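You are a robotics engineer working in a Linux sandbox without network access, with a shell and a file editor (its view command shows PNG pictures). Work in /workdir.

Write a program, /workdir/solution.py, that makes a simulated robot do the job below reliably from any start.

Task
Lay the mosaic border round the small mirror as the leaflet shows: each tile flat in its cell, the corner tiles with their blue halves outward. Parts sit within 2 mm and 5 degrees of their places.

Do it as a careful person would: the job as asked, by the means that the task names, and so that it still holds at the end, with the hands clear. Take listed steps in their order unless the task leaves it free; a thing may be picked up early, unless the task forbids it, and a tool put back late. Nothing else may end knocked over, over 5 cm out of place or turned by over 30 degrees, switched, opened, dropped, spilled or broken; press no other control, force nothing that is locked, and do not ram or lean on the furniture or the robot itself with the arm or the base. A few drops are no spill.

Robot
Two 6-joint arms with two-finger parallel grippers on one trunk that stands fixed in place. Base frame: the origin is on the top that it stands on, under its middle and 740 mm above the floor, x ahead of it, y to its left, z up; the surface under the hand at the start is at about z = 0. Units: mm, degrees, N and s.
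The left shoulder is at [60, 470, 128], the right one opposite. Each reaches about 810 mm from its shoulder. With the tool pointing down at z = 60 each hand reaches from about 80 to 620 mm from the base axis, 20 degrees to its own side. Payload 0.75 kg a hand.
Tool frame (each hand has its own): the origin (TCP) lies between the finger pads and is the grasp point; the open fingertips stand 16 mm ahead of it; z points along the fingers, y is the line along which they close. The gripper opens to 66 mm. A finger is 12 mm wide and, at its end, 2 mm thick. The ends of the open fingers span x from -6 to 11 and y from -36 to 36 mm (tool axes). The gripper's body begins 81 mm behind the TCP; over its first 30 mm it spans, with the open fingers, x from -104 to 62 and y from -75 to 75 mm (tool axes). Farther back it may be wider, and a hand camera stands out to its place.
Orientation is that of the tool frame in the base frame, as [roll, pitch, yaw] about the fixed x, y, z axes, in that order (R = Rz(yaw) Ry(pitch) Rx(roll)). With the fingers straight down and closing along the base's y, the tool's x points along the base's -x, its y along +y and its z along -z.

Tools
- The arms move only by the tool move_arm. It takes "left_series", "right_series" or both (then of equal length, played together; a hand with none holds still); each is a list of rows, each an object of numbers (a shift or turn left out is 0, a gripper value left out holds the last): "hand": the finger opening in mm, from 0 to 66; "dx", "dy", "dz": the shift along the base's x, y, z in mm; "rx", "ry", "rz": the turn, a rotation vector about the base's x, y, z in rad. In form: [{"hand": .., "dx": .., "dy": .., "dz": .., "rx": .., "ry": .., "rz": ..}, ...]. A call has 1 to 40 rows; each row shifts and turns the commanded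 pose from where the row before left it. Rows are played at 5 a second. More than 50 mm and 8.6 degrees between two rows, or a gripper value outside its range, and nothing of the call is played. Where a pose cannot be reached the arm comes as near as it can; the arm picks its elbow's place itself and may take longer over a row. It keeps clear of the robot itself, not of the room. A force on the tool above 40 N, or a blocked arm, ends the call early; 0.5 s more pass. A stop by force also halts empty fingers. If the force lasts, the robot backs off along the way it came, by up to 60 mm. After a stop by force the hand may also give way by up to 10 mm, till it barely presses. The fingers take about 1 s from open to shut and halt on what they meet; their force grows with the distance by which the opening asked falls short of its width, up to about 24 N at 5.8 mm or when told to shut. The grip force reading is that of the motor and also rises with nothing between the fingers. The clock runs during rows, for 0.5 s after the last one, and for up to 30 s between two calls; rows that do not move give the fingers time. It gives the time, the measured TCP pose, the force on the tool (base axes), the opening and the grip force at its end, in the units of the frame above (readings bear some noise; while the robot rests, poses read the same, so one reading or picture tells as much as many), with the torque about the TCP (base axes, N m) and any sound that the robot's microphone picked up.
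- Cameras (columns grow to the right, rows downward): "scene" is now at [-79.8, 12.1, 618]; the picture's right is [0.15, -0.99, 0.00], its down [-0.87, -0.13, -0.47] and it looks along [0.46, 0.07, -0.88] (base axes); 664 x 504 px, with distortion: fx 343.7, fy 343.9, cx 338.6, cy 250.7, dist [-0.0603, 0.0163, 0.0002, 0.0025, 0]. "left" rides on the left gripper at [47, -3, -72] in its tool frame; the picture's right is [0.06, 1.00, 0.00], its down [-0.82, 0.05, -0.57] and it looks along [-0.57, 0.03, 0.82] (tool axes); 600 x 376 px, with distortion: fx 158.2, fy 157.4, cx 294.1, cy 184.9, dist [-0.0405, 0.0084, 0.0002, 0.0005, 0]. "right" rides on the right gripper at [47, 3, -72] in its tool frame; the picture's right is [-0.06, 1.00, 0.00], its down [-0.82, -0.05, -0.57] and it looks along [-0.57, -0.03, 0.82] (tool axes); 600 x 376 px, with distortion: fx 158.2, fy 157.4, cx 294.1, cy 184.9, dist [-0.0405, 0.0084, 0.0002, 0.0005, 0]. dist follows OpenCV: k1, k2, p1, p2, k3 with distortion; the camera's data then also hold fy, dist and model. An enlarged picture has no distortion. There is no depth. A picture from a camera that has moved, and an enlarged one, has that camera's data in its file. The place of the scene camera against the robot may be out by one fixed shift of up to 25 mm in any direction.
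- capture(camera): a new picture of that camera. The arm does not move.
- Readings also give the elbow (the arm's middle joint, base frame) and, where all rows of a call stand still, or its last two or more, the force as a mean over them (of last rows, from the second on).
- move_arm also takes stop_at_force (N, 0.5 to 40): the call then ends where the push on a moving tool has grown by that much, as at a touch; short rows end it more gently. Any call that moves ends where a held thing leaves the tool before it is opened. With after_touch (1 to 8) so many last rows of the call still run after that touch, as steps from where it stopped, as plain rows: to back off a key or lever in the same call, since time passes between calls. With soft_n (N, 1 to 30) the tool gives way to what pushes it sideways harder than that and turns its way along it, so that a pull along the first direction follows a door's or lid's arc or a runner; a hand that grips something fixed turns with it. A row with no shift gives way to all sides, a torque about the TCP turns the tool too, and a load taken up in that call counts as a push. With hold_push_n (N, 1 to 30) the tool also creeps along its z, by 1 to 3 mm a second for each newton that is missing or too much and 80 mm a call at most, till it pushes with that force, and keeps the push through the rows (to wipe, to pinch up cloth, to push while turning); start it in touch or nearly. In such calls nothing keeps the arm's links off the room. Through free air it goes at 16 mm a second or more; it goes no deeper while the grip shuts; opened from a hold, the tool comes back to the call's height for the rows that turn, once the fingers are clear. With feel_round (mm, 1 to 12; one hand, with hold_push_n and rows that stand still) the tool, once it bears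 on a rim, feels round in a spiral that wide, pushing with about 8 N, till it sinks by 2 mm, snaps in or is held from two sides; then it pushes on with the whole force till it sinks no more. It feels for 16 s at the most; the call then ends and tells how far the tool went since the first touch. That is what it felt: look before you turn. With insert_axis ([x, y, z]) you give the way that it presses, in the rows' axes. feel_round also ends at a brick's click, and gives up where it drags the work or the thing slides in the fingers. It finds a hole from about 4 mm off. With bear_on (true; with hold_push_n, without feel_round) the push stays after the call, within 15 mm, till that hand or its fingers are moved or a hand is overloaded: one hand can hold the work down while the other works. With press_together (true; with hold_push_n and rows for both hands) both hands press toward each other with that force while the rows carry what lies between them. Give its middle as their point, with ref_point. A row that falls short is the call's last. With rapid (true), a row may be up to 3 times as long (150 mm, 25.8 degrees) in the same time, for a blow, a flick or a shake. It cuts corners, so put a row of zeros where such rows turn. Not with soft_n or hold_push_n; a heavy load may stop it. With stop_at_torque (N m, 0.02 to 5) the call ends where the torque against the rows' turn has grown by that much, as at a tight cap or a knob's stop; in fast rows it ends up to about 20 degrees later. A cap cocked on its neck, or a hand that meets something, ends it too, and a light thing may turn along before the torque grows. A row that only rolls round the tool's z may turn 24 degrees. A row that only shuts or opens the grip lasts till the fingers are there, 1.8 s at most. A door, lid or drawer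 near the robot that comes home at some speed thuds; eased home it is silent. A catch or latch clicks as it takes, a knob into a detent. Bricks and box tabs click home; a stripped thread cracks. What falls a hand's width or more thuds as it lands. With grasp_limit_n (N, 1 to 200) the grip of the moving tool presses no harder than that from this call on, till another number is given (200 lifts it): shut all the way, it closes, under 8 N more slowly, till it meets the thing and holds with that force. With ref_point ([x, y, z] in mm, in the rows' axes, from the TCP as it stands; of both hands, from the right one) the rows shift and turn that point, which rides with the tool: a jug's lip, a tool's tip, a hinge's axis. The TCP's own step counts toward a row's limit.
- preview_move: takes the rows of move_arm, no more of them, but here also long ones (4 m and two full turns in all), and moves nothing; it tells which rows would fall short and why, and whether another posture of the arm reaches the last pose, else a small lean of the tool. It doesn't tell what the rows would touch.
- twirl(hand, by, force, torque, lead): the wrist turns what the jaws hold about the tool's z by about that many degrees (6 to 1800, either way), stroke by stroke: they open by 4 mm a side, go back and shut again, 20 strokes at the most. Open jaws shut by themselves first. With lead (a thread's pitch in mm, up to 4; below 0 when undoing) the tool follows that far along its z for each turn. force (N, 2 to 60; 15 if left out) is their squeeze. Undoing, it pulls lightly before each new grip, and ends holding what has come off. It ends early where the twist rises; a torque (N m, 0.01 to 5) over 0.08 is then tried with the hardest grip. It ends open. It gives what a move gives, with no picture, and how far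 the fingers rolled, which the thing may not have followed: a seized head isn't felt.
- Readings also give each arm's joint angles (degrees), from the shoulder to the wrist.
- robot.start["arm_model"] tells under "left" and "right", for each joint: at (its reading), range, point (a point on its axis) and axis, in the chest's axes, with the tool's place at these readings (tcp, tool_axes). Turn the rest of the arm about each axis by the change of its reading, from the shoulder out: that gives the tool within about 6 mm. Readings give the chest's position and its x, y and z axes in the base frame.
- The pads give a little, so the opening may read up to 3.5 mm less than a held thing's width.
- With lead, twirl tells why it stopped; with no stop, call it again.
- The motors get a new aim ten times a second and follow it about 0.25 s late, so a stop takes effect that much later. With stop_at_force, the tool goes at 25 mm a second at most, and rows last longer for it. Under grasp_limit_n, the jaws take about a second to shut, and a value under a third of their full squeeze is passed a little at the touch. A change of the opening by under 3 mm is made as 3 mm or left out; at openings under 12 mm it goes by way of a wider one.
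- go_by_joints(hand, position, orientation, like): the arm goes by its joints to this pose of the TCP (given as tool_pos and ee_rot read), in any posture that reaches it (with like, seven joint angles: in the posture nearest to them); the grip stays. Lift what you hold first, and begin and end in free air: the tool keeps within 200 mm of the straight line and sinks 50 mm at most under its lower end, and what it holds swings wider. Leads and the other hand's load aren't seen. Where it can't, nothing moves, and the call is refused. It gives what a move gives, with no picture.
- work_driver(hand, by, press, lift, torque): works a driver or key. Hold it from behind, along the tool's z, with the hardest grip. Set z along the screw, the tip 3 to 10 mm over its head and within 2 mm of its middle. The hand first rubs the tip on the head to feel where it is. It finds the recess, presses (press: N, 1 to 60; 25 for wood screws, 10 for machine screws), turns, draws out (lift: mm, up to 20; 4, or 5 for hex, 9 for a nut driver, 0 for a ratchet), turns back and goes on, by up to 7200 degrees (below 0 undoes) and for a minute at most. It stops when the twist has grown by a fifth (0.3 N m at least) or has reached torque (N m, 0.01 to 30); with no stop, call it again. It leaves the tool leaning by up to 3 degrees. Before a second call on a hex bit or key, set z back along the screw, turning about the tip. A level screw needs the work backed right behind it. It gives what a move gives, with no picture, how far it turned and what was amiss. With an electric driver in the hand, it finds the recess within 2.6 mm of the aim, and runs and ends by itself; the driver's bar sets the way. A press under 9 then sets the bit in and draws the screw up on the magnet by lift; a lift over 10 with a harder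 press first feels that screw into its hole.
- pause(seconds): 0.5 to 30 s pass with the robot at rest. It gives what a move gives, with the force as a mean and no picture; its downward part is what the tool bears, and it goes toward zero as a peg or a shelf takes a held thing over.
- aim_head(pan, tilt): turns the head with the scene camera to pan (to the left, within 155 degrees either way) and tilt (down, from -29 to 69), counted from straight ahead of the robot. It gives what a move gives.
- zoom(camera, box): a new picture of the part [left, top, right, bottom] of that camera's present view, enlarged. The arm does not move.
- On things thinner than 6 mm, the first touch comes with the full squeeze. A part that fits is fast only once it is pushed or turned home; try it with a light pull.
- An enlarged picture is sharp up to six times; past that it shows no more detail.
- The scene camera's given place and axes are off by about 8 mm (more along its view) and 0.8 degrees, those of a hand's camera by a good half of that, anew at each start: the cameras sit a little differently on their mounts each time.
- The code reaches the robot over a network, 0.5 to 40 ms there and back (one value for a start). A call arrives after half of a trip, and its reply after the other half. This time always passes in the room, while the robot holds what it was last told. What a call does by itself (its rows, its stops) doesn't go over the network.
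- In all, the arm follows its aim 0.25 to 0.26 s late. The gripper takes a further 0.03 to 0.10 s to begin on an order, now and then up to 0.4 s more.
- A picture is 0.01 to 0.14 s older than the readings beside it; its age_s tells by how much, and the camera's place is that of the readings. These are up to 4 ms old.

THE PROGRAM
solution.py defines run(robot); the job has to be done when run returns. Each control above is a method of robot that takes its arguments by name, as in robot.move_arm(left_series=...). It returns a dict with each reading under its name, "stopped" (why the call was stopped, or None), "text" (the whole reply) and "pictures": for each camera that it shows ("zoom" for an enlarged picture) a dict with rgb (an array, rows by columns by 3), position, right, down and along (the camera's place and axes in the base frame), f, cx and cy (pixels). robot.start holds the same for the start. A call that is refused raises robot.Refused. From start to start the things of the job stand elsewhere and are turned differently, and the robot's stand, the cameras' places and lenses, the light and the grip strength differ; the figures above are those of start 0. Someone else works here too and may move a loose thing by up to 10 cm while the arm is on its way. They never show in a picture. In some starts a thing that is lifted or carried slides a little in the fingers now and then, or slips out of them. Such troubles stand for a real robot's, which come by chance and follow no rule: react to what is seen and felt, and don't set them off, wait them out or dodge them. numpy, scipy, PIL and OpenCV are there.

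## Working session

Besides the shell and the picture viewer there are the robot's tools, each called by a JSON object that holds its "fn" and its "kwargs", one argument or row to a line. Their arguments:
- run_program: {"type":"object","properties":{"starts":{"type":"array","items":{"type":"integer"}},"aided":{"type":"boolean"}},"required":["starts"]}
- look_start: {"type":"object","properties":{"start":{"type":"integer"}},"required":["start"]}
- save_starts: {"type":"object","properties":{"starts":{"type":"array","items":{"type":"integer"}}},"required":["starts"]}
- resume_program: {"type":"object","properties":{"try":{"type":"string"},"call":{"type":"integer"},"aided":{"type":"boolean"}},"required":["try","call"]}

Start 0 reads:
clock: 0.0
left_tool_pos: [340.3, 98.4, 222.7]
left_ee_rot: [179.4, -0.4, 179.9]
left_ft_force: [0.3, 0.3, -0.2]
left_wrist_torque: [0.03, 0.02, 0.01]
left_opening: 65.9
left_finger_force: 0.1
left_joint angles: [53.0, 22.8, 0.0, 59.4, 0.0, 98.6, 52.8]
left_elbow: [163.0, 334.1, 382.0]
right_tool_pos: [303.7, -182.5, 252.2]
right_ee_rot: [-179.5, -0.3, -179.9]
right_ft_force: [-0.1, 0.1, -0.7]
right_wrist_torque: [-0.02, 0.03, 0.01]
right_opening: 65.9
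right_finger_force: 0.0
right_joint angles: [49.7, 4.0, 0.0, 80.5, 0.0, 96.1, 49.6]
right_elbow: [112.1, -409.1, 422.9]
chest position: [0.1, -0.1, 128.2]
chest axes: [[1.0, 0.0004, 0.0], [-0.0004, 1.0, 0.0], [0.0, 0.0, 1.0]]
head pan, tilt: [8.6, 62.0]
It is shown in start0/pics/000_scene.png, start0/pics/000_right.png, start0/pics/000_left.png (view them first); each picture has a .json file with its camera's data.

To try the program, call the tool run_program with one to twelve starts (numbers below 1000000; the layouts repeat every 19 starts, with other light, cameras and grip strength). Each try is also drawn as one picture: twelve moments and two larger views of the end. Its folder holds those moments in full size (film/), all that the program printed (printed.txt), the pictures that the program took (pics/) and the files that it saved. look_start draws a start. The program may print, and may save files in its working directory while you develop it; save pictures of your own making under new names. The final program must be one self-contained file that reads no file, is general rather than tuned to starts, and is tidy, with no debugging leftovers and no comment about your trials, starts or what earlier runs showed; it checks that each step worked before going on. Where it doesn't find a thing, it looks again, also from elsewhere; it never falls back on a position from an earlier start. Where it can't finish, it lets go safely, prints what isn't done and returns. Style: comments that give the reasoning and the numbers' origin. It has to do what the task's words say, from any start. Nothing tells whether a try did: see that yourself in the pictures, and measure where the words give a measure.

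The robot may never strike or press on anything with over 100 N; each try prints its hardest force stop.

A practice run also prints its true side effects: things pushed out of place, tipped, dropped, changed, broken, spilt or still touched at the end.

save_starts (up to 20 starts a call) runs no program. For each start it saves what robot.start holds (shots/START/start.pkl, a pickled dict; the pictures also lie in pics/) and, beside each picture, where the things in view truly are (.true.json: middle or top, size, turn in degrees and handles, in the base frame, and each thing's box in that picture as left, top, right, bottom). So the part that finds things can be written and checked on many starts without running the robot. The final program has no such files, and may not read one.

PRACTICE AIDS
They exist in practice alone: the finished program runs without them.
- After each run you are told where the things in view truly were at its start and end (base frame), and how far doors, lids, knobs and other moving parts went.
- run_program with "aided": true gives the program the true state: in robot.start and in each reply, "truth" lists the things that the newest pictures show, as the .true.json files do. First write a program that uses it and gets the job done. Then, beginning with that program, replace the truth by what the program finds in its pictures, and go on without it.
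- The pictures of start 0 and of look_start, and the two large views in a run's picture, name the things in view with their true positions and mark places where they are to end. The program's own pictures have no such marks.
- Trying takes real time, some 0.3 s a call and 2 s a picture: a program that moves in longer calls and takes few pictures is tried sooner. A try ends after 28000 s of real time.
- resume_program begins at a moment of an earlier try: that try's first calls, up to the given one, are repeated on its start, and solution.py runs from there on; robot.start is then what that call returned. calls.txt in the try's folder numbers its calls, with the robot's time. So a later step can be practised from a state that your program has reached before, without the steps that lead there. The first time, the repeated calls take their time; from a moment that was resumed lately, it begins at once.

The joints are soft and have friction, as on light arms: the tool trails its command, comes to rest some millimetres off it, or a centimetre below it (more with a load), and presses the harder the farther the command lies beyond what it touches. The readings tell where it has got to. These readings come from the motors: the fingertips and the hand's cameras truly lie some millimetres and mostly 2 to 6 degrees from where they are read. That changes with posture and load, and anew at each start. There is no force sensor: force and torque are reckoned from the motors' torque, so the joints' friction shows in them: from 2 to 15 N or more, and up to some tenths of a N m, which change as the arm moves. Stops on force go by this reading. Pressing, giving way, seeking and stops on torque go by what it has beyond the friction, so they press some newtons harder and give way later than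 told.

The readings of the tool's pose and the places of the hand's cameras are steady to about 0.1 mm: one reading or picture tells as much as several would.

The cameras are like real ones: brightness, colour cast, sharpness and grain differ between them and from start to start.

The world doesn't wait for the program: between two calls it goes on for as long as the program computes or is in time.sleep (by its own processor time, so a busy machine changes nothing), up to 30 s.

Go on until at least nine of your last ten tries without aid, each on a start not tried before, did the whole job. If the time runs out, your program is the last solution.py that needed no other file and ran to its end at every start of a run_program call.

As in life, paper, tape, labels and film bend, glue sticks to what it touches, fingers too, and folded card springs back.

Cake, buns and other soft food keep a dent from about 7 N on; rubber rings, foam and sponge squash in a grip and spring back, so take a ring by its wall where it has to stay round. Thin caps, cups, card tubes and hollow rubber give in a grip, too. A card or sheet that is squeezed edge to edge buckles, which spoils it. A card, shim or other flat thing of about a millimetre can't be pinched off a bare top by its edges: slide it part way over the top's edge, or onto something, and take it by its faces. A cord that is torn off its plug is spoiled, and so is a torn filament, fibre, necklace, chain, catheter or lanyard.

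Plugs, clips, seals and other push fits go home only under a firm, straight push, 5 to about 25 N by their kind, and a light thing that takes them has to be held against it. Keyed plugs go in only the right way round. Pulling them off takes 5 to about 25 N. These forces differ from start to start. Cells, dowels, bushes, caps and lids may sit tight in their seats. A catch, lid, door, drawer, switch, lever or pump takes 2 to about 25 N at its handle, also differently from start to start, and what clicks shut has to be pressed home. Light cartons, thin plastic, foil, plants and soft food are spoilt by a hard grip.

```bash
cd /workdir; ls -laR . | head -50; cat start0/pics/*.json; nproc; free -g; python3 -c "import cv2, scipy, numpy; print(cv2.__version__, scipy.__version__, numpy.__version__)"
```

```text
.:
total 16
drwxr-xr-x  4 agent agent 4096 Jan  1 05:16 .
drwxr-xr-x 22 root  root  4096 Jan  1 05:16 ..
drwxr-xr-x  2 agent agent 4096 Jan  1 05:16 pics
drwxr-xr-x  3 agent agent 4096 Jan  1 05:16 start0

./pics:
total 8
drwxr-xr-x 2 agent agent 4096 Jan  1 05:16 .
drwxr-xr-x 4 agent agent 4096 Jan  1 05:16 ..

./start0:
total 12
drwxr-xr-x 3 agent agent 4096 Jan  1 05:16 .
drwxr-xr-x 4 agent agent 4096 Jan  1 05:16 ..
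drwxr-xr-x 2 agent agent 4096 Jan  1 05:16 pics

./start0/pics:
total 1032
drwxr-xr-x 2 agent agent   4096 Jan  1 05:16 .
drwxr-xr-x 3 agent agent   4096 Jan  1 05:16 ..
-rw-r--r-- 1 agent agent    272 Jan  1  1970 000_left.json
-rw-r--r-- 1 agent agent 319292 Jan  1  1970 000_left.png
-rw-r--r-- 1 agent agent    275 Jan  1  1970 000_right.json
-rw-r--r-- 1 agent agent 287416 Jan  1  1970 000_right.png
-rw-r--r-- 1 agent agent    272 Jan  1  1970 000_scene.json
-rw-r--r-- 1 agent agent 423714 Jan  1  1970 000_scene.png
{"position": [294.8, 95.0, 295.3], "right": [-0.0584, 0.9982, 0.0118], "down": [0.8209, 0.0413, 0.5696], "along": [0.5681, 0.0429, -0.8219], "f": 158.2, "cx": 294.1, "cy": 184.9, "fy": 157.4, "dist": [-0.0405, 0.0084, 0.0002, 0.0005, 0], "model": "radial", "age_s": 0.025}{"position": [256.4, -179.2, 324.4], "right": [0.0572, 0.9983, -0.0078], "down": [0.8202, -0.0426, 0.5705], "along": [0.5692, -0.039, -0.8212], "f": 158.2, "cx": 294.1, "cy": 184.9, "fy": 157.4, "dist": [-0.0405, 0.0084, 0.0002, 0.0005, 0], "model": "radial", "age_s": 0.027}{"position": [-79.8, 12.1, 618.0], "right": [0.1499, -0.9887, 0.0], "down": [-0.8727, -0.1323, -0.4701], "along": [0.4648, 0.0704, -0.8826], "f": 343.7, "cx": 338.6, "cy": 250.7, "fy": 343.9, "dist": [-0.0603, 0.0163, 0.0002, 0.0025, 0], "model": "radial", "age_s": 0.037}2
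               total        used        free      shared  buff/cache   available
Mem:               3           0           3           0           0           3
Swap:              0           0           0
4.12.0 1.16.1 2.3.5
```

View /workdir/start0/pics/000_scene.png

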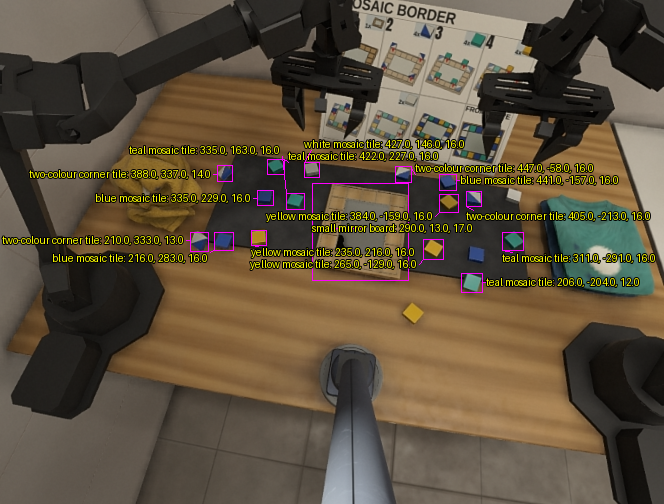

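View /workdir/start0/pics/000_left.png

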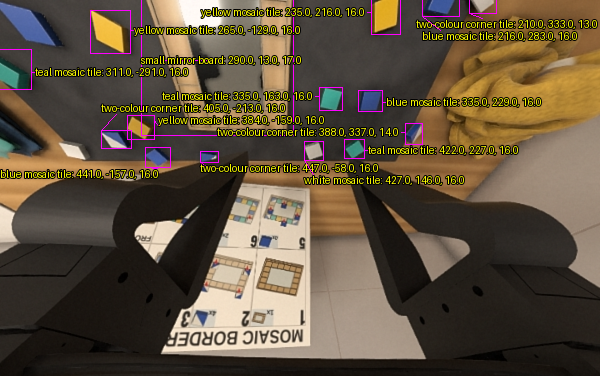

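View /workdir/start0/pics/000_right.png

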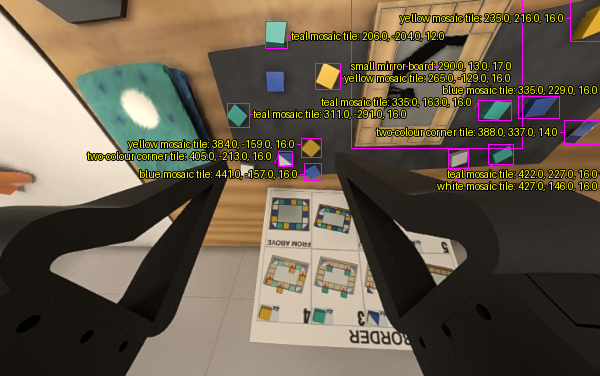

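{"fn": "save_starts", "kwargs": {
  "starts": [0,1,2,3,4,5,6,7,8,9,10,11,12,13,14,15,16,17,18]
}}

```text
shots/0: start.pkl, pics/000_scene.true.json, pics/000_right.true.json, pics/000_left.true.json
shots/1: start.pkl, pics/000_scene.true.json, pics/000_right.true.json, pics/000_left.true.json
shots/2: start.pkl, pics/000_scene.true.json, pics/000_right.true.json, pics/000_left.true.json
shots/3: start.pkl, pics/000_scene.true.json, pics/000_right.true.json, pics/000_left.true.json
shots/4: start.pkl, pics/000_scene.true.json, pics/000_right.true.json, pics/000_left.true.json
shots/5: start.pkl, pics/000_scene.true.json, pics/000_right.true.json, pics/000_left.true.json
shots/6: start.pkl, pics/000_scene.true.json, pics/000_right.true.json, pics/000_left.true.json
shots/7: start.pkl, pics/000_scene.true.json, pics/000_right.true.json, pics/000_left.true.json
shots/8: start.pkl, pics/000_scene.true.json, pics/000_right.true.json, pics/000_left.true.json
shots/9: start.pkl, pics/000_scene.true.json, pics/000_right.true.json, pics/000_left.true.json
shots/10: start.pkl, pics/000_scene.true.json, pics/000_right.true.json, pics/000_left.true.json
shots/11: start.pkl, pics/000_scene.true.json, pics/000_right.true.json, pics/000_left.true.json
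shots/12: start.pkl, pics/000_scene.true.json, pics/000_right.true.json, pics/000_left.true.json
shots/13: start.pkl, pics/000_scene.true.json, pics/000_right.true.json, pics/000_left.true.json
shots/14: start.pkl, pics/000_scene.true.json, pics/000_right.true.json, pics/000_left.true.json
shots/15: start.pkl, pics/000_scene.true.json, pics/000_right.true.json, pics/000_left.true.json
shots/16: start.pkl, pics/000_scene.true.json, pics/000_right.true.json, pics/000_left.true.json
shots/17: start.pkl, pics/000_scene.true.json, pics/000_right.true.json, pics/000_left.true.json
shots/18: start.pkl, pics/000_scene.true.json, pics/000_right.true.json, pics/000_left.true.json
```

```bash
cd /workdir; ls shots/0 shots/0/pics; cat shots/0/pics/000_scene.true.json; python3 -c "
import pickle
d=pickle.load(open('shots/0/start.pkl','rb'))
for k,v in d.items():
    if k=='pictures':
        for c,p in v.items(): print(c,{a:(b if a!='rgb' else b.shape) for a,b in p.items()})
    else: print(k,':',v)
"
```

```text
shots/0:
pics
start.pkl

shots/0/pics:
000_left.json
000_left.png
000_left.true.json
000_right.json
000_right.png
000_right.true.json
000_scene.json
000_scene.png
000_scene.true.json
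{"time_s": 0.0, "things": [{"name": "small mirror board", "centre": [290.0, 13.0, 17.0], "size": [198.0, 167.0, 15.0], "yaw": -2.0, "tilt": 0, "foot_top_z": [10.0, 25.0], "box": [312, 183, 408, 280]}, {"name": "two-colour corner tile", "centre": [210.0, 333.0, 13.0], "size": [28.0, 28.0, 11.0], "yaw": -26.0, "tilt": 44, "foot_top_z": [0.0, 27.0], "box": [190, 232, 208, 251]}, {"name": "two-colour corner tile", "centre": [405.0, -213.0, 16.0], "size": [28.0, 28.0, 11.0], "yaw": -91.0, "tilt": 0, "foot_top_z": [10.0, 21.0], "box": [466, 191, 481, 206]}, {"name": "two-colour corner tile", "centre": [447.0, -58.0, 16.0], "size": [28.0, 28.0, 11.0], "yaw": -11.0, "tilt": 0, "foot_top_z": [10.0, 21.0], "box": [395, 166, 411, 182]}, {"name": "two-colour corner tile", "centre": [388.0, 337.0, 14.0], "size": [28.0, 28.0, 11.0], "yaw": 45.0, "tilt": 29, "foot_top_z": [0.0, 29.0], "box": [217, 165, 232, 181]}, {"name": "teal mosaic tile", "centre": [422.0, 227.0, 16.0], "size": [28.0, 28.0, 11.0], "yaw": -138.0, "tilt": 0, "foot_top_z": [10.0, 21.0], "box": [267, 159, 284, 174]}, {"name": "yellow mosaic tile", "centre": [235.0, 216.0, 16.0], "size": [28.0, 28.0, 11.0], "yaw": 108.0, "tilt": 0, "foot_top_z": [10.0, 21.0], "box": [251, 230, 266, 245]}, {"name": "blue mosaic tile", "centre": [441.0, -157.0, 16.0], "size": [28.0, 28.0, 11.0], "yaw": -62.0, "tilt": 0, "foot_top_z": [10.0, 21.0], "box": [439, 174, 456, 190]}, {"name": "teal mosaic tile", "centre": [206.0, -204.0, 12.0], "size": [28.0, 28.0, 11.0], "yaw": 80.0, "tilt": 26, "foot_top_z": [0.0, 24.0], "box": [461, 273, 482, 292]}, {"name": "yellow mosaic tile", "centre": [384.0, -159.0, 16.0], "size": [28.0, 28.0, 11.0], "yaw": 46.0, "tilt": 0, "foot_top_z": [10.0, 21.0], "box": [439, 194, 458, 212]}, {"name": "blue mosaic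 tile", "centre": [216.0, 283.0, 16.0], "size": [28.0, 28.0, 11.0], "yaw": -5.0, "tilt": 0, "foot_top_z": [10.0, 21.0], "box": [214, 232, 233, 250]}, {"name": "white mosaic tile", "centre": [427.0, 146.0, 16.0], "size": [28.0, 28.0, 11.0], "yaw": 113.0, "tilt": 0, "foot_top_z": [10.0, 21.0], "box": [304, 162, 319, 177]}, {"name": "teal mosaic tile", "centre": [311.0, -291.0, 16.0], "size": [28.0, 28.0, 11.0], "yaw": -50.0, "tilt": 0, "foot_top_z": [10.0, 21.0], "box": [502, 232, 523, 250]}, {"name": "yellow mosaic tile", "centre": [265.0, -129.0, 16.0], "size": [28.0, 28.0, 11.0], "yaw": 63.0, "tilt": 0, "foot_top_z": [10.0, 21.0], "box": [423, 239, 443, 259]}, {"name": "blue mosaic tile", "centre": [335.0, 229.0, 16.0], "size": [28.0, 28.0, 11.0], "yaw": -86.0, "tilt": 0, "foot_top_z": [10.0, 21.0], "box": [257, 190, 273, 205]}, {"name": "teal mosaic tile", "centre": [335.0, 163.0, 16.0], "size": [28.0, 28.0, 11.0], "yaw": -99.0, "tilt": 0, "foot_top_z": [10.0, 21.0], "box": [286, 193, 304, 209]}]}stopped : None
text : clock: 0.0
left_tool_pos: [340.3, 98.4, 222.7]
left_ee_rot: [179.4, -0.4, 179.9]
left_ft_force: [0.3, 0.3, -0.2]
left_wrist_torque: [0.03, 0.02, 0.01]
left_opening: 65.9
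left_finger_force: 0.1
left_joint angles: [53.0, 22.8, 0.0, 59.4, 0.0, 98.6, 52.8]
left_elbow: [163.0, 334.1, 382.0]
right_tool_pos: [303.7, -182.5, 252.2]
right_ee_rot: [-179.5, -0.3, -179.9]
right_ft_force: [-0.1, 0.1, -0.7]
right_wrist_torque: [-0.02, 0.03, 0.01]
right_opening: 65.9
right_finger_force: 0.0
right_joint angles: [49.7, 4.0, 0.0, 80.5, 0.0, 96.1, 49.6]
right_elbow: [112.1, -409.1, 422.9]
chest position: [0.1, -0.1, 128.2]
chest axes: [[1.0, 0.0004, 0.0], [-0.0004, 1.0, 0.0], [0.0, 0.0, 1.0]]
head pan, tilt: [8.6, 62.0]
clock : 0.0
left_tool_pos : [340.3, 98.4, 222.7]
left_ee_rot : [179.4, -0.4, 179.9]
left_ft_force : [0.3, 0.3, -0.2]
left_wrist_torque : [0.03, 0.02, 0.01]
left_opening : 65.9
left_finger_force : 0.1
left_joint angles : [53.0, 22.8, 0.0, 59.4, 0.0, 98.6, 52.8]
left_elbow : [163.0, 334.1, 382.0]
right_tool_pos : [303.7, -182.5, 252.2]
right_ee_rot : [-179.5, -0.3, -179.9]
right_ft_force : [-0.1, 0.1, -0.7]
right_wrist_torque : [-0.02, 0.03, 0.01]
right_opening : 65.9
right_finger_force : 0.0
right_joint angles : [49.7, 4.0, 0.0, 80.5, 0.0, 96.1, 49.6]
right_elbow : [112.1, -409.1, 422.9]
chest position : [0.1, -0.1, 128.2]
chest axes : [[1.0, 0.0004, 0.0], [-0.0004, 1.0, 0.0], [0.0, 0.0, 1.0]]
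head pan, tilt : [8.6, 62.0]
scene {'position': array([-79.8,  12.1, 618. ]), 'right': array([ 0.1499, -0.9887,  0.    ]), 'down': array([-0.8727, -0.1323, -0.4701]), 'along': array([ 0.4648,  0.0704, -0.8826]), 'f': 343.7, 'cx': 338.6, 'cy': 250.7, 'fy': 343.9, 'dist': array([-0.0603,  0.0163,  0.0002,  0.0025,  0.    ]), 'model': 'radial', 'age_s': 0.037, 'rgb': (504, 664, 3)}
right {'position': array([ 256.4, -179.2,  324.4]), 'right': array([ 0.0572,  0.9983, -0.0078]), 'down': array([ 0.8202, -0.0426,  0.5705]), 'along': array([ 0.5692, -0.039 , -0.8212]), 'f': 158.2, 'cx': 294.1, 'cy': 184.9, 'fy': 157.4, 'dist': array([-0.0405,  0.0084,  0.0002,  0.0005,  0.    ]), 'model': 'radial', 'age_s': 0.027, 'rgb': (376, 600, 3)}
left {'position': array([294.8,  95. , 295.3]), 'right': array([-0.0584,  0.9982,  0.0118]), 'down': array([0.8209, 0.0413, 0.5696]), 'along': array([ 0.5681,  0.0429, -0.8219]), 'f': 158.2, 'cx': 294.1, 'cy': 184.9, 'fy': 157.4, 'dist': array([-0.0405,  0.0084,  0.0002,  0.0005,  0.    ]), 'model': 'radial', 'age_s': 0.025, 'rgb': (376, 600, 3)}
arm_model : {'left': {'at': [52.98, 22.76, 0.0, 59.42, 0.03, 98.59, 52.84], 'range': [[-175.0, 175.0], [-104.0, 70.0], [0.0, 0.0], [2.0, 178.0], [-175.0, 175.0], [-105.0, 126.0], [-175.0, 175.0]], 'point': [[60.0, 470.0, -48.0], [60.0, 470.0, 0.0], [60.0, 470.0, 0.0], [163.0, 333.5, 253.6], [282.3, 175.3, 280.8], [341.9, 96.2, 294.4], [341.0, 97.3, 189.7]], 'axis': [[0.0, 0.0, -1.0], [0.7984, 0.6022, 0.0], [0.0, 0.0, 0.0], [0.7984, 0.6022, 0.0], [-0.5966, 0.791, -0.136], [0.7984, 0.6021, -0.0006], [0.0085, -0.0103, 0.9999]], 'slides': [False, False, False, False, False, False, False], 'tcp': [340.3, 98.3, 94.7], 'tool_axes': [[-1.0, 0.0017, 0.0078], [0.0018, 0.9999, 0.0103], [-0.0078, 0.0103, -0.9999]]},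 'right': {'at': [49.73, 3.98, 0.0, 80.54, -0.01, 96.1, 49.58], 'range': [[-175.0, 175.0], [-104.0, 70.0], [0.0, 0.0], [2.0, 178.0], [-175.0, 175.0], [-105.0, 126.0], [-175.0, 175.0]], 'point': [[60.0, -470.0, -48.0], [60.0, -470.0, 0.0], [60.0, -470.0, 0.0], [111.9, -408.8, 295.2], [240.6, -256.9, 314.3], [304.9, -181.0, 323.8], [304.2, -181.8, 219.1]], 'axis': [[0.0, 0.0, 1.0], [-0.763, 0.6465, 0.0], [0.0, 0.0, 0.0], [-0.763, 0.6465, 0.0], [0.6435, 0.7595, 0.0955], [-0.7629, 0.6465, -0.0002], [-0.0069, -0.0084, -0.9999]], 'slides': [False, False, False, False, False, False, False], 'tcp': [303.6, -182.6, 124.1], 'tool_axes': [[-1.0, -0.0017, 0.0061], [-0.0018, 1.0, -0.0084], [-0.0061, -0.0084, -0.9999]]}}
```

{"fn": "look_start", "kwargs": {
  "start": 1
}}

```text
clock: 0.0
left_tool_pos: [321.9, 147.0, 222.7]
left_ee_rot: [179.5, -0.4, -180.0]
left_ft_force: [-0.5, -0.7, -0.4]
left_wrist_torque: [-0.02, 0.0, 0.02]
left_opening: 66.0
left_finger_force: 0.0
left_joint angles: [50.9, 11.6, 0.0, 76.0, 0.0, 93.1, 50.8]
left_elbow: [134.8, 378.1, 410.1]
right_tool_pos: [395.8, -469.8, 220.0]
right_ee_rot: [-179.8, -0.5, 179.9]
right_ft_force: [-0.2, 0.3, 0.2]
right_wrist_torque: [0.02, -0.03, 0.01]
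right_opening: 66.0
right_finger_force: 0.1
right_joint angles: [0.2, -4.1, 0.0, 96.4, -0.2, 88.2, 0.2]
right_elbow: [98.0, -470.1, 432.0]
chest position: [-0.0, -0.1, 128.0]
chest axes: [[1.0, 0.0, 0.0], [0.0, 1.0, 0.0], [0.0, 0.0, 1.0]]
pictures: runs/002_start1/pics/000_scene.png, runs/002_start1/pics/000_right.png, runs/002_start1/pics/000_left.png
```

```bash
cd /workdir; python3 -c "
from PIL import Image
ims=[Image.open(f'shots/{i}/pics/000_scene.png') for i in range(19)]
print([i.size for i in ims])
for k in range(0,19,6):
    W=Image.new('RGB',(664*3,504*2))
    for j,im in enumerate(ims[k:k+6]): W.paste(im,(664*(j%3),504*(j//3)))
    W.save(f'/tmp/m{k}.png')
"
```

```text
[(664, 504), (664, 504), (664, 504), (664, 504), (664, 504), (664, 504), (664, 504), (664, 504), (664, 504), (664, 504), (664, 504), (664, 504), (664, 504), (664, 504), (664, 504), (664, 504), (664, 504), (664, 504), (664, 504)]
```

View /tmp/m0.png

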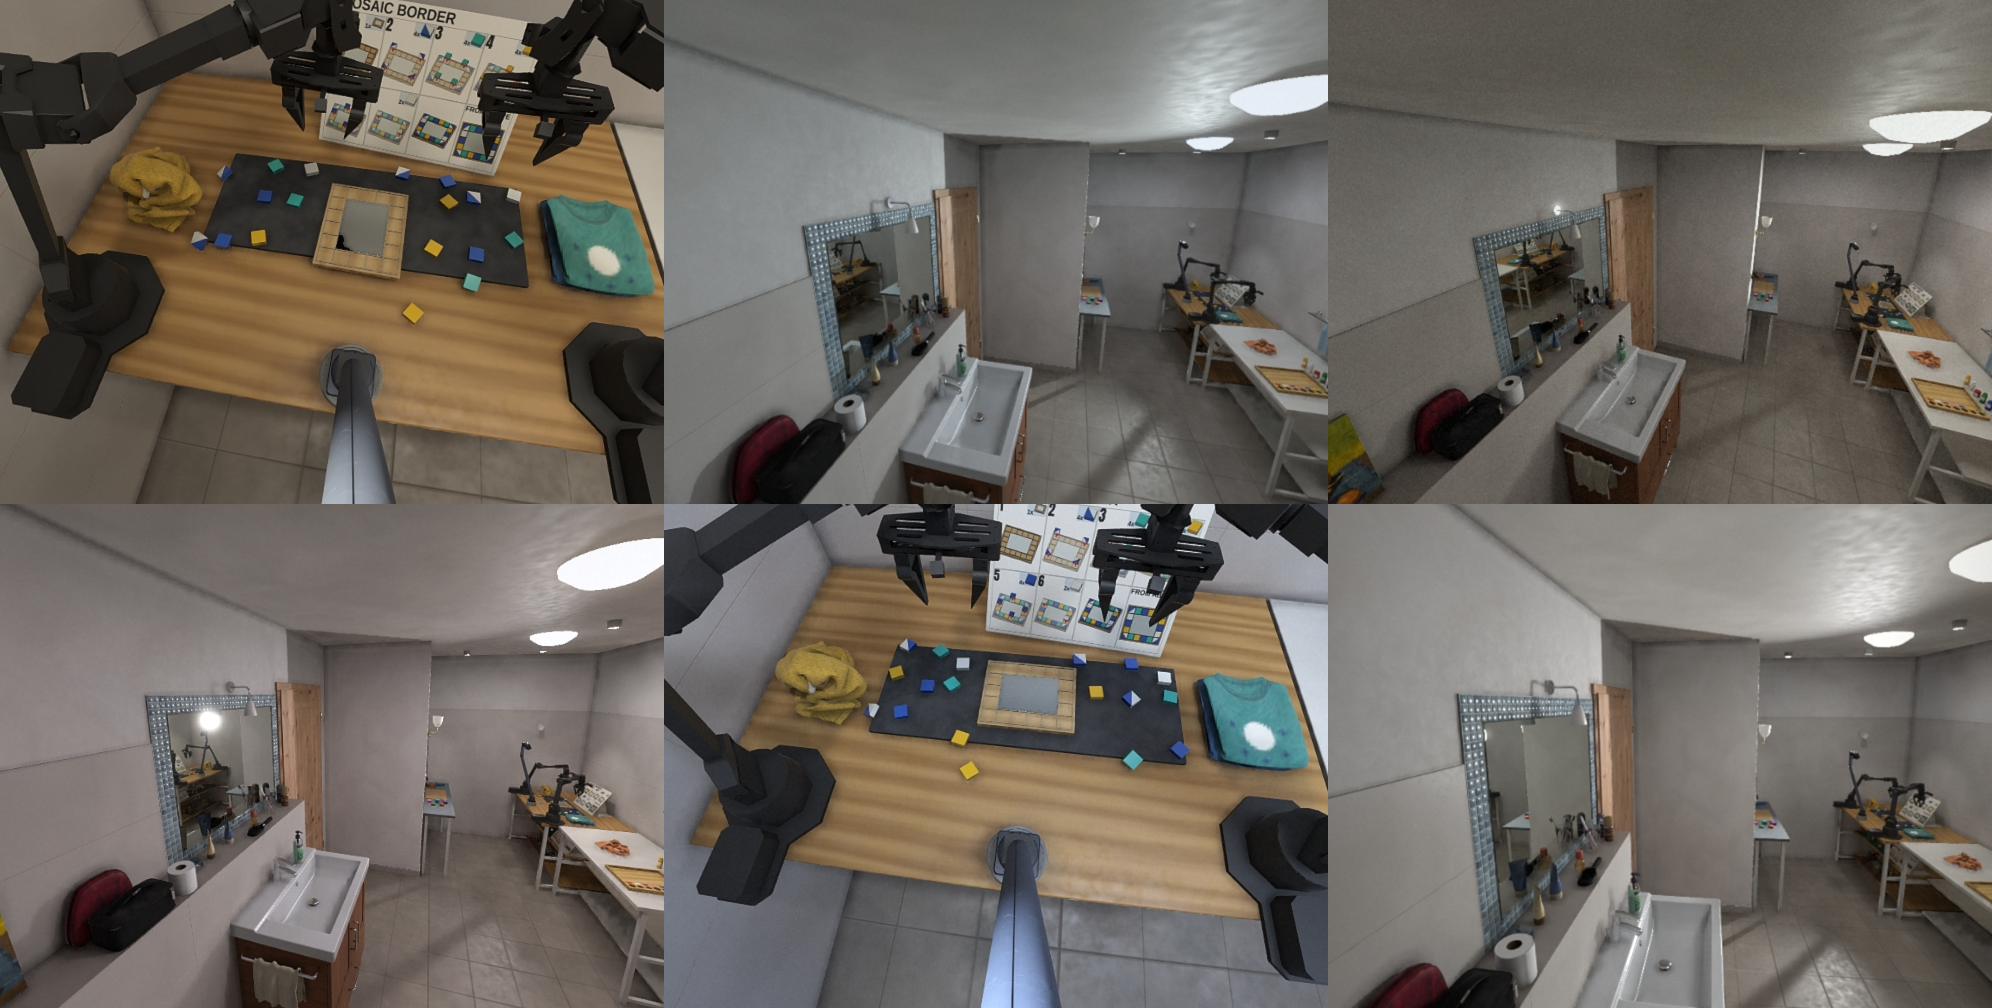

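View /tmp/m6.png

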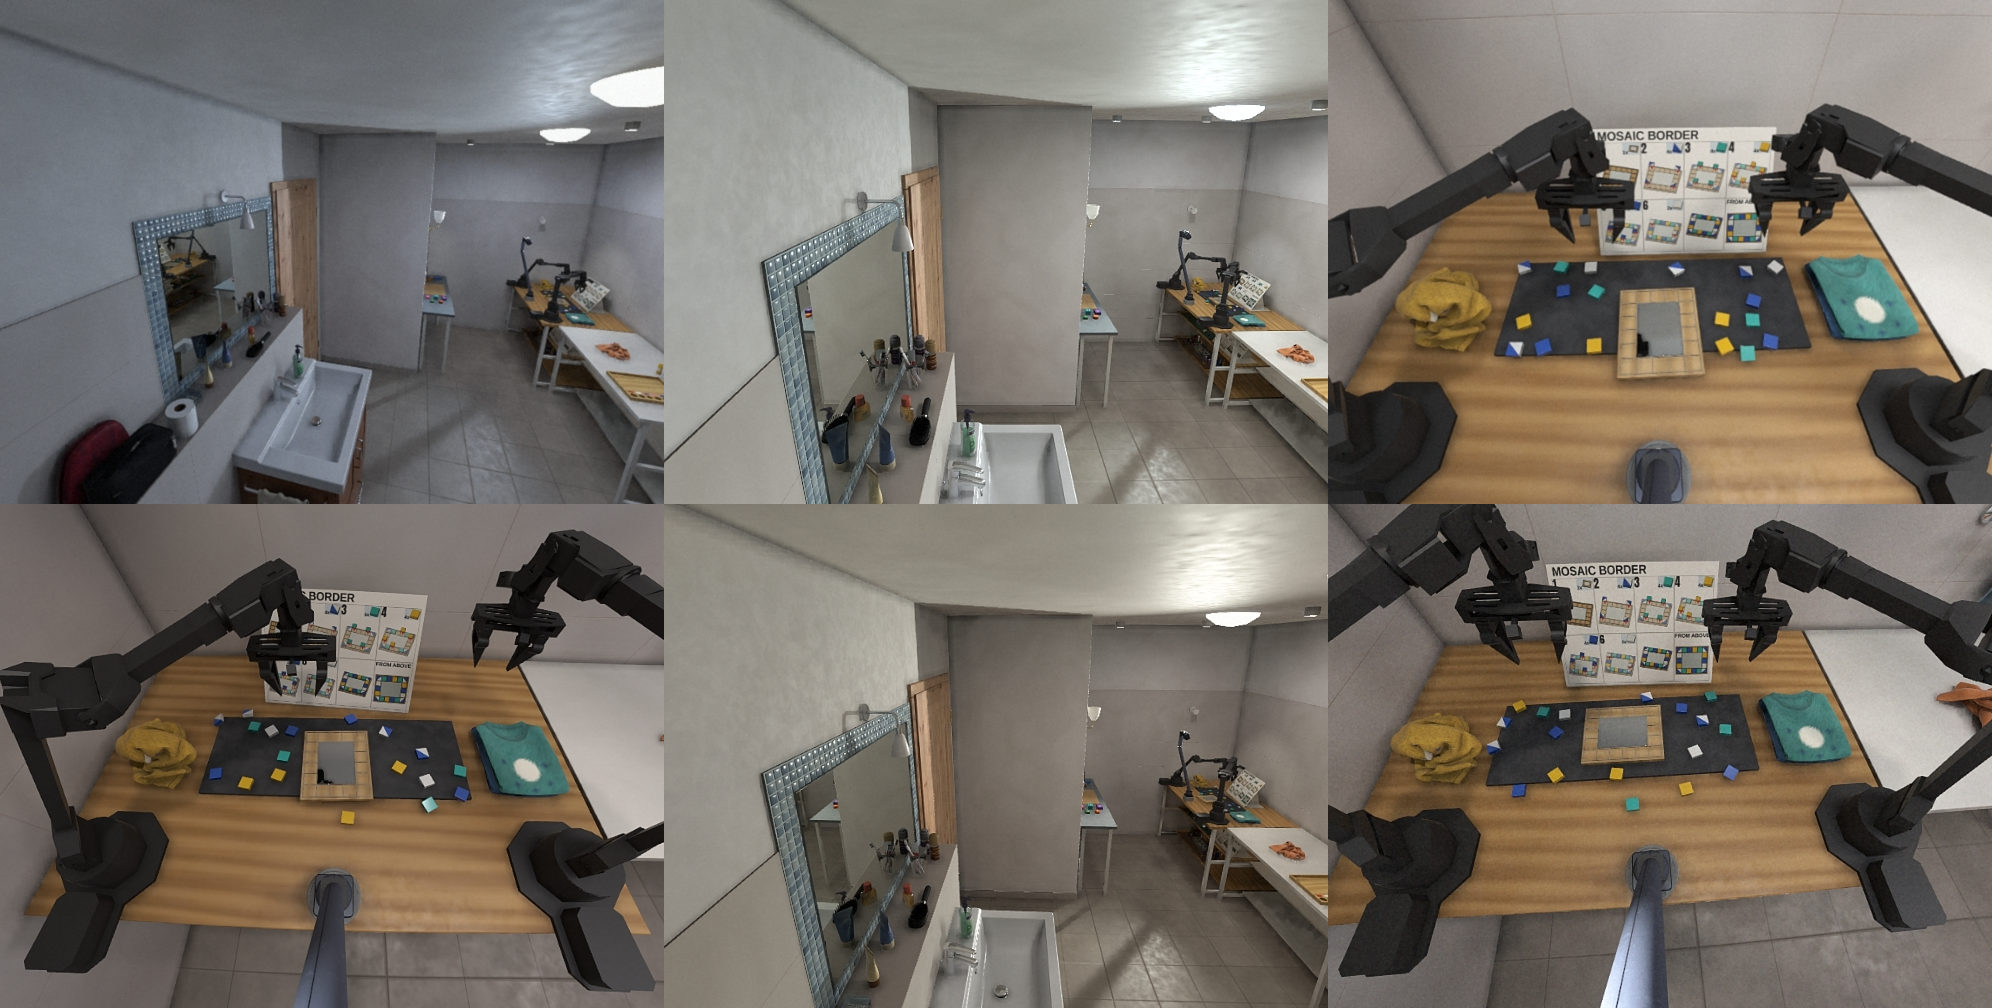

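View /tmp/m12.png

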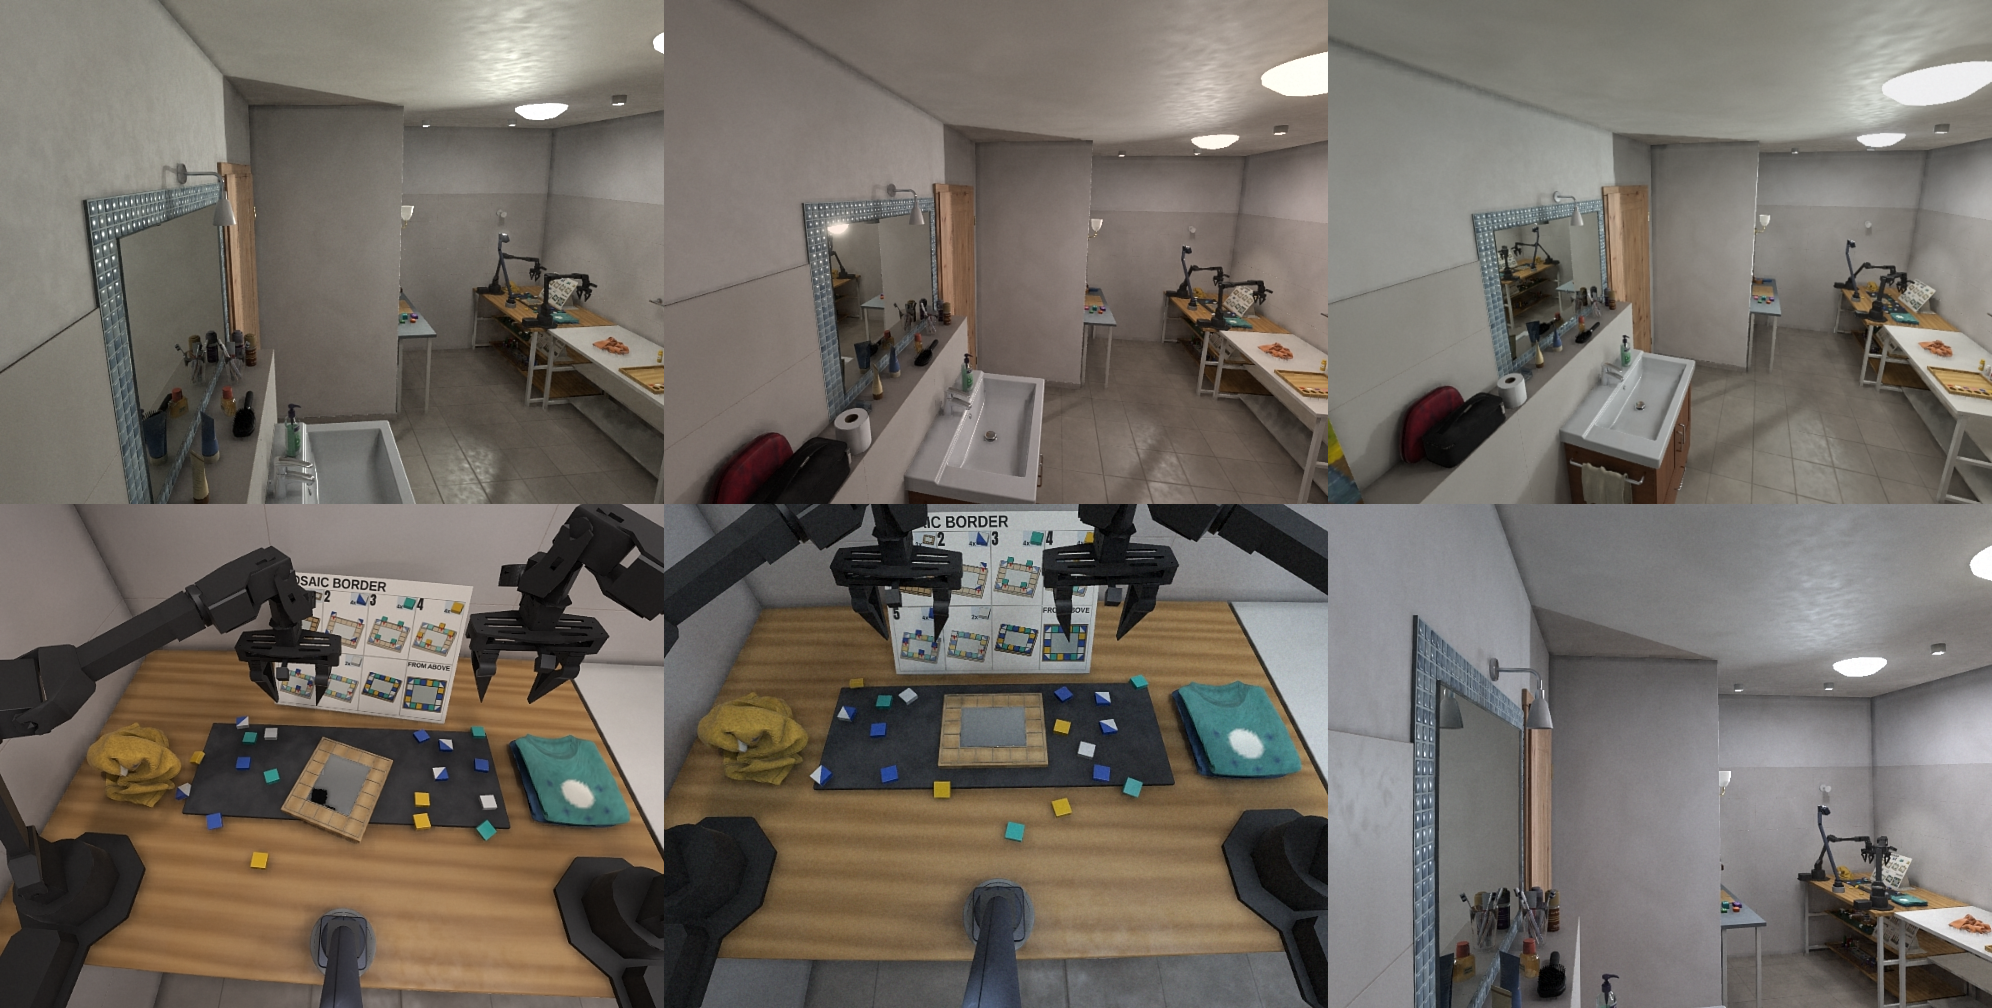

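```bash
cd /workdir; python3 -c "
import pickle, numpy as np, json
np.set_printoptions(precision=3,suppress=True)
for i in range(19):
    d=pickle.load(open(f'shots/{i}/start.pkl','rb'))
    s=d['pictures']['scene']
    print(i,d['left_tool_pos'],d['right_tool_pos'],d.get('head pan, tilt'),s['position'],s['f'],s['rgb'].shape, [ (d['pictures'][h]['f'],d['pictures'][h]['rgb'].shape) for h in ('left','right')], d['chest position'], d['arm_model']['left']['point'][0])
    th={}
    for c in ('scene','left','right'):
        for t in json.load(open(f'shots/{i}/pics/000_{c}.true.json'))['things']:
            th[(t['name'],tuple(t['centre']))]=t
    for k,t in sorted(th.items()):
        print('    ',t['name'],t['centre'],t['size'],t['yaw'],t['tilt'],t['foot_top_z'])
" > /tmp/all.txt; grep -v '^ ' /tmp/all.txt; grep -v 'tile' /tmp/all.txt | grep '^ '
```

```text
0 [340.3, 98.4, 222.7] [303.7, -182.5, 252.2] [8.6, 62.0] [-79.8  12.1 618. ] 343.7 (504, 664, 3) [(158.2, (376, 600, 3)), (158.2, (376, 600, 3))] [0.1, -0.1, 128.2] [60.0, 470.0, -48.0]
1 [321.9, 147.0, 222.7] [395.8, -469.8, 220.0] None [-1381.2 -3666.2  1429.1] 299.3 (504, 664, 3) [(158.2, (376, 600, 3)), (158.2, (376, 600, 3))] [-0.0, -0.1, 128.0] [60.0, 470.0, -48.0]
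2 [332.2, 124.9, 258.4] [319.8, -152.5, 222.4] None [-1038.2 -3686.9  1593.2] 288.7 (504, 664, 3) [(158.2, (376, 600, 3)), (158.2, (376, 600, 3))] [-0.0, 0.1, 128.0] [60.0, 470.0, -48.0]
3 [338.4, 107.3, 257.2] [364.4, -206.4, 223.2] None [-1213.5 -3734.1  1277. ] 300.9 (504, 664, 3) [(158.2, (376, 600, 3)), (158.2, (376, 600, 3))] [0.0, 0.1, 128.0] [60.0, 470.0, -48.0]
4 [323.0, 145.5, 266.0] [330.0, -129.5, 257.2] [7.4, 64.6] [-84.3   9.9 614.3] 326.4 (504, 664, 3) [(158.2, (376, 600, 3)), (158.2, (376, 600, 3))] [-0.2, -0.0, 127.9] [60.0, 470.0, -48.0]
5 [342.7, 90.6, 221.9] [392.8, -286.9, 250.6] None [-1613.8 -3705.   1233.3] 345.5 (504, 664, 3) [(158.2, (376, 600, 3)), (158.2, (376, 600, 3))] [0.0, 0.1, 128.0] [60.0, 470.0, -48.0]
6 [345.7, 78.1, 222.1] [358.9, -268.3, 249.5] None [-1331.3 -3713.7  1459.2] 311.8 (504, 664, 3) [(158.2, (376, 600, 3)), (158.2, (376, 600, 3))] [-0.1, 0.0, 128.2] [60.0, 470.0, -48.0]
7 [341.9, 93.7, 221.6] [294.9, -195.6, 267.2] None [-1847.3 -3554.   1478.7] 391.2 (504, 664, 3) [(158.2, (376, 600, 3)), (158.2, (376, 600, 3))] [0.2, -0.1, 128.1] [60.0, 470.0, -48.0]
8 [338.9, 104.2, 222.6] [346.0, -235.2, 224.0] [-1.9, 49.7] [-59.8  -3.4 637.5] 327.4 (504, 664, 3) [(158.2, (376, 600, 3)), (158.2, (376, 600, 3))] [0.1, 0.0, 128.0] [60.0, 470.0, -48.0]
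9 [346.1, 78.0, 222.4] [409.9, -314.8, 247.9] [0.8, 55.9] [-68.9   1.2 627.1] 277.9 (504, 664, 3) [(158.2, (376, 600, 3)), (158.2, (376, 600, 3))] [-0.1, 0.1, 128.1] [60.0, 470.0, -48.0]
10 [350.6, 53.6, 222.7] [284.7, -210.9, 309.2] None [-1726.  -3572.8  1533.3] 365.6 (504, 664, 3) [(158.2, (376, 600, 3)), (158.2, (376, 600, 3))] [-0.0, 0.1, 127.9] [60.0, 470.0, -48.0]
11 [311.7, 168.7, 286.3] [371.6, -192.2, 222.6] [-3.5, 59.5] [-74.9  -5.2 621.5] 279.0 (504, 664, 3) [(158.2, (376, 600, 3)), (158.2, (376, 600, 3))] [-0.1, 0.1, 127.9] [60.0, 470.0, -48.0]
12 [317.6, 157.8, 224.2] [396.0, -469.7, 221.5] None [-1966.4 -3524.9  1315.9] 397.5 (504, 664, 3) [(158.2, (376, 600, 3)), (158.2, (376, 600, 3))] [0.0, -0.1, 128.1] [60.0, 470.0, -48.0]
13 [279.0, 80.7, 270.8] [396.8, -469.6, 267.2] None [-1559.7 -3661.7  1302.7] 315.8 (504, 664, 3) [(158.2, (376, 600, 3)), (158.2, (376, 600, 3))] [0.1, 0.1, 127.9] [60.0, 470.0, -48.0]
14 [348.4, 64.4, 221.7] [360.1, -212.0, 224.1] None [-1197.  -3757.2  1382.8] 299.2 (504, 664, 3) [(158.2, (376, 600, 3)), (158.2, (376, 600, 3))] [-0.0, 0.0, 127.8] [60.0, 470.0, -48.0]
15 [341.5, 94.7, 223.1] [286.9, -208.4, 292.7] [2.1, 54.5] [-66.9   3.4 629.3] 335.1 (504, 664, 3) [(158.2, (376, 600, 3)), (158.2, (376, 600, 3))] [-0.1, -0.1, 127.9] [60.0, 470.0, -48.0]
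16 [336.4, 112.3, 252.5] [328.0, -133.8, 257.0] [-1.3, 58.3] [-72.8  -2.  623.4] 363.9 (504, 664, 3) [(158.2, (376, 600, 3)), (158.2, (376, 600, 3))] [-0.1, -0.1, 127.9] [60.0, 470.0, -48.0]
17 [340.3, 99.7, 222.7] [320.7, -150.8, 254.4] None [-2028.8 -3589.7  1026.8] 459.2 (504, 664, 3) [(158.2, (376, 600, 3)), (158.2, (376, 600, 3))] [-0.0, 0.2, 128.0] [60.0, 470.0, -48.0]
18 [329.7, 130.3, 256.8] [314.2, -164.3, 269.0] [0.7, 64.8] [-84.    0.9 614.1] 358.8 (504, 664, 3) [(158.2, (376, 600, 3)), (158.2, (376, 600, 3))] [0.1, -0.0, 128.0] [60.0, 470.0, -48.0]
     small mirror board [290.0, 13.0, 17.0] [198.0, 167.0, 15.0] -2.0 0 [10.0, 25.0]
     small mirror board [285.0, 58.0, 17.0] [198.0, 167.0, 15.0] -90.0 0 [10.0, 25.0]
     small mirror board [335.0, 8.0, 17.0] [198.0, 167.0, 15.0] -90.0 0 [10.0, 25.0]
     small mirror board [335.0, 58.0, 17.0] [198.0, 167.0, 15.0] -90.0 0 [10.0, 25.0]
     small mirror board [335.0, 8.0, 17.0] [198.0, 167.0, 15.0] -90.0 0 [10.0, 25.0]
     small mirror board [335.0, 8.0, 17.0] [198.0, 167.0, 15.0] -90.0 0 [10.0, 25.0]
     small mirror board [292.0, -7.0, 17.0] [198.0, 167.0, 15.0] 176.0 0 [10.0, 25.0]
     small mirror board [335.0, 8.0, 17.0] [198.0, 167.0, 15.0] -90.0 0 [10.0, 25.0]
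     small mirror board [261.0, -5.0, 17.0] [198.0, 167.0, 15.0] -179.0 0 [10.0, 25.0]
     small mirror board [301.0, 4.0, 17.0] [198.0, 167.0, 15.0] 2.0 0 [10.0, 25.0]
     small mirror board [216.0, -14.0, 17.0] [198.0, 167.0, 15.0] -172.0 0 [10.0, 25.0]
     small mirror board [335.0, 58.0, 17.0] [198.0, 167.0, 15.0] -90.0 0 [10.0, 25.0]
     small mirror board [275.0, 62.0, 17.0] [198.0, 167.0, 15.0] -180.0 0 [10.0, 25.0]
     small mirror board [285.0, 58.0, 17.0] [198.0, 167.0, 15.0] -90.0 0 [10.0, 25.0]
     small mirror board [255.0, 27.0, 17.0] [198.0, 167.0, 15.0] -179.0 0 [10.0, 25.0]
     small mirror board [292.0, 19.0, 17.0] [198.0, 167.0, 15.0] -20.0 0 [10.0, 25.0]
     small mirror board [335.0, 8.0, 17.0] [198.0, 167.0, 15.0] -90.0 0 [10.0, 25.0]
     small mirror board [335.0, 8.0, 17.0] [198.0, 167.0, 15.0] -90.0 0 [10.0, 25.0]
     small mirror board [197.0, 24.0, 16.0] [198.0, 167.0, 15.0] -170.0 4 [0.0, 32.0]
```

```bash
cd /workdir; python3 -c "
from PIL import Image
for k in range(0,19,6):
    W=Image.new('RGB',(600*3,376*4))
    for j,i in enumerate(range(k,min(19,k+6))):
        for m,c in enumerate(('left','right')):
            W.paste(Image.open(f'shots/{i}/pics/000_{c}.png'),(600*(j%3),376*(2*(j//3)+m)))
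    W.save(f'/tmp/m{k}.png')
"
```

```text
(no output)
```

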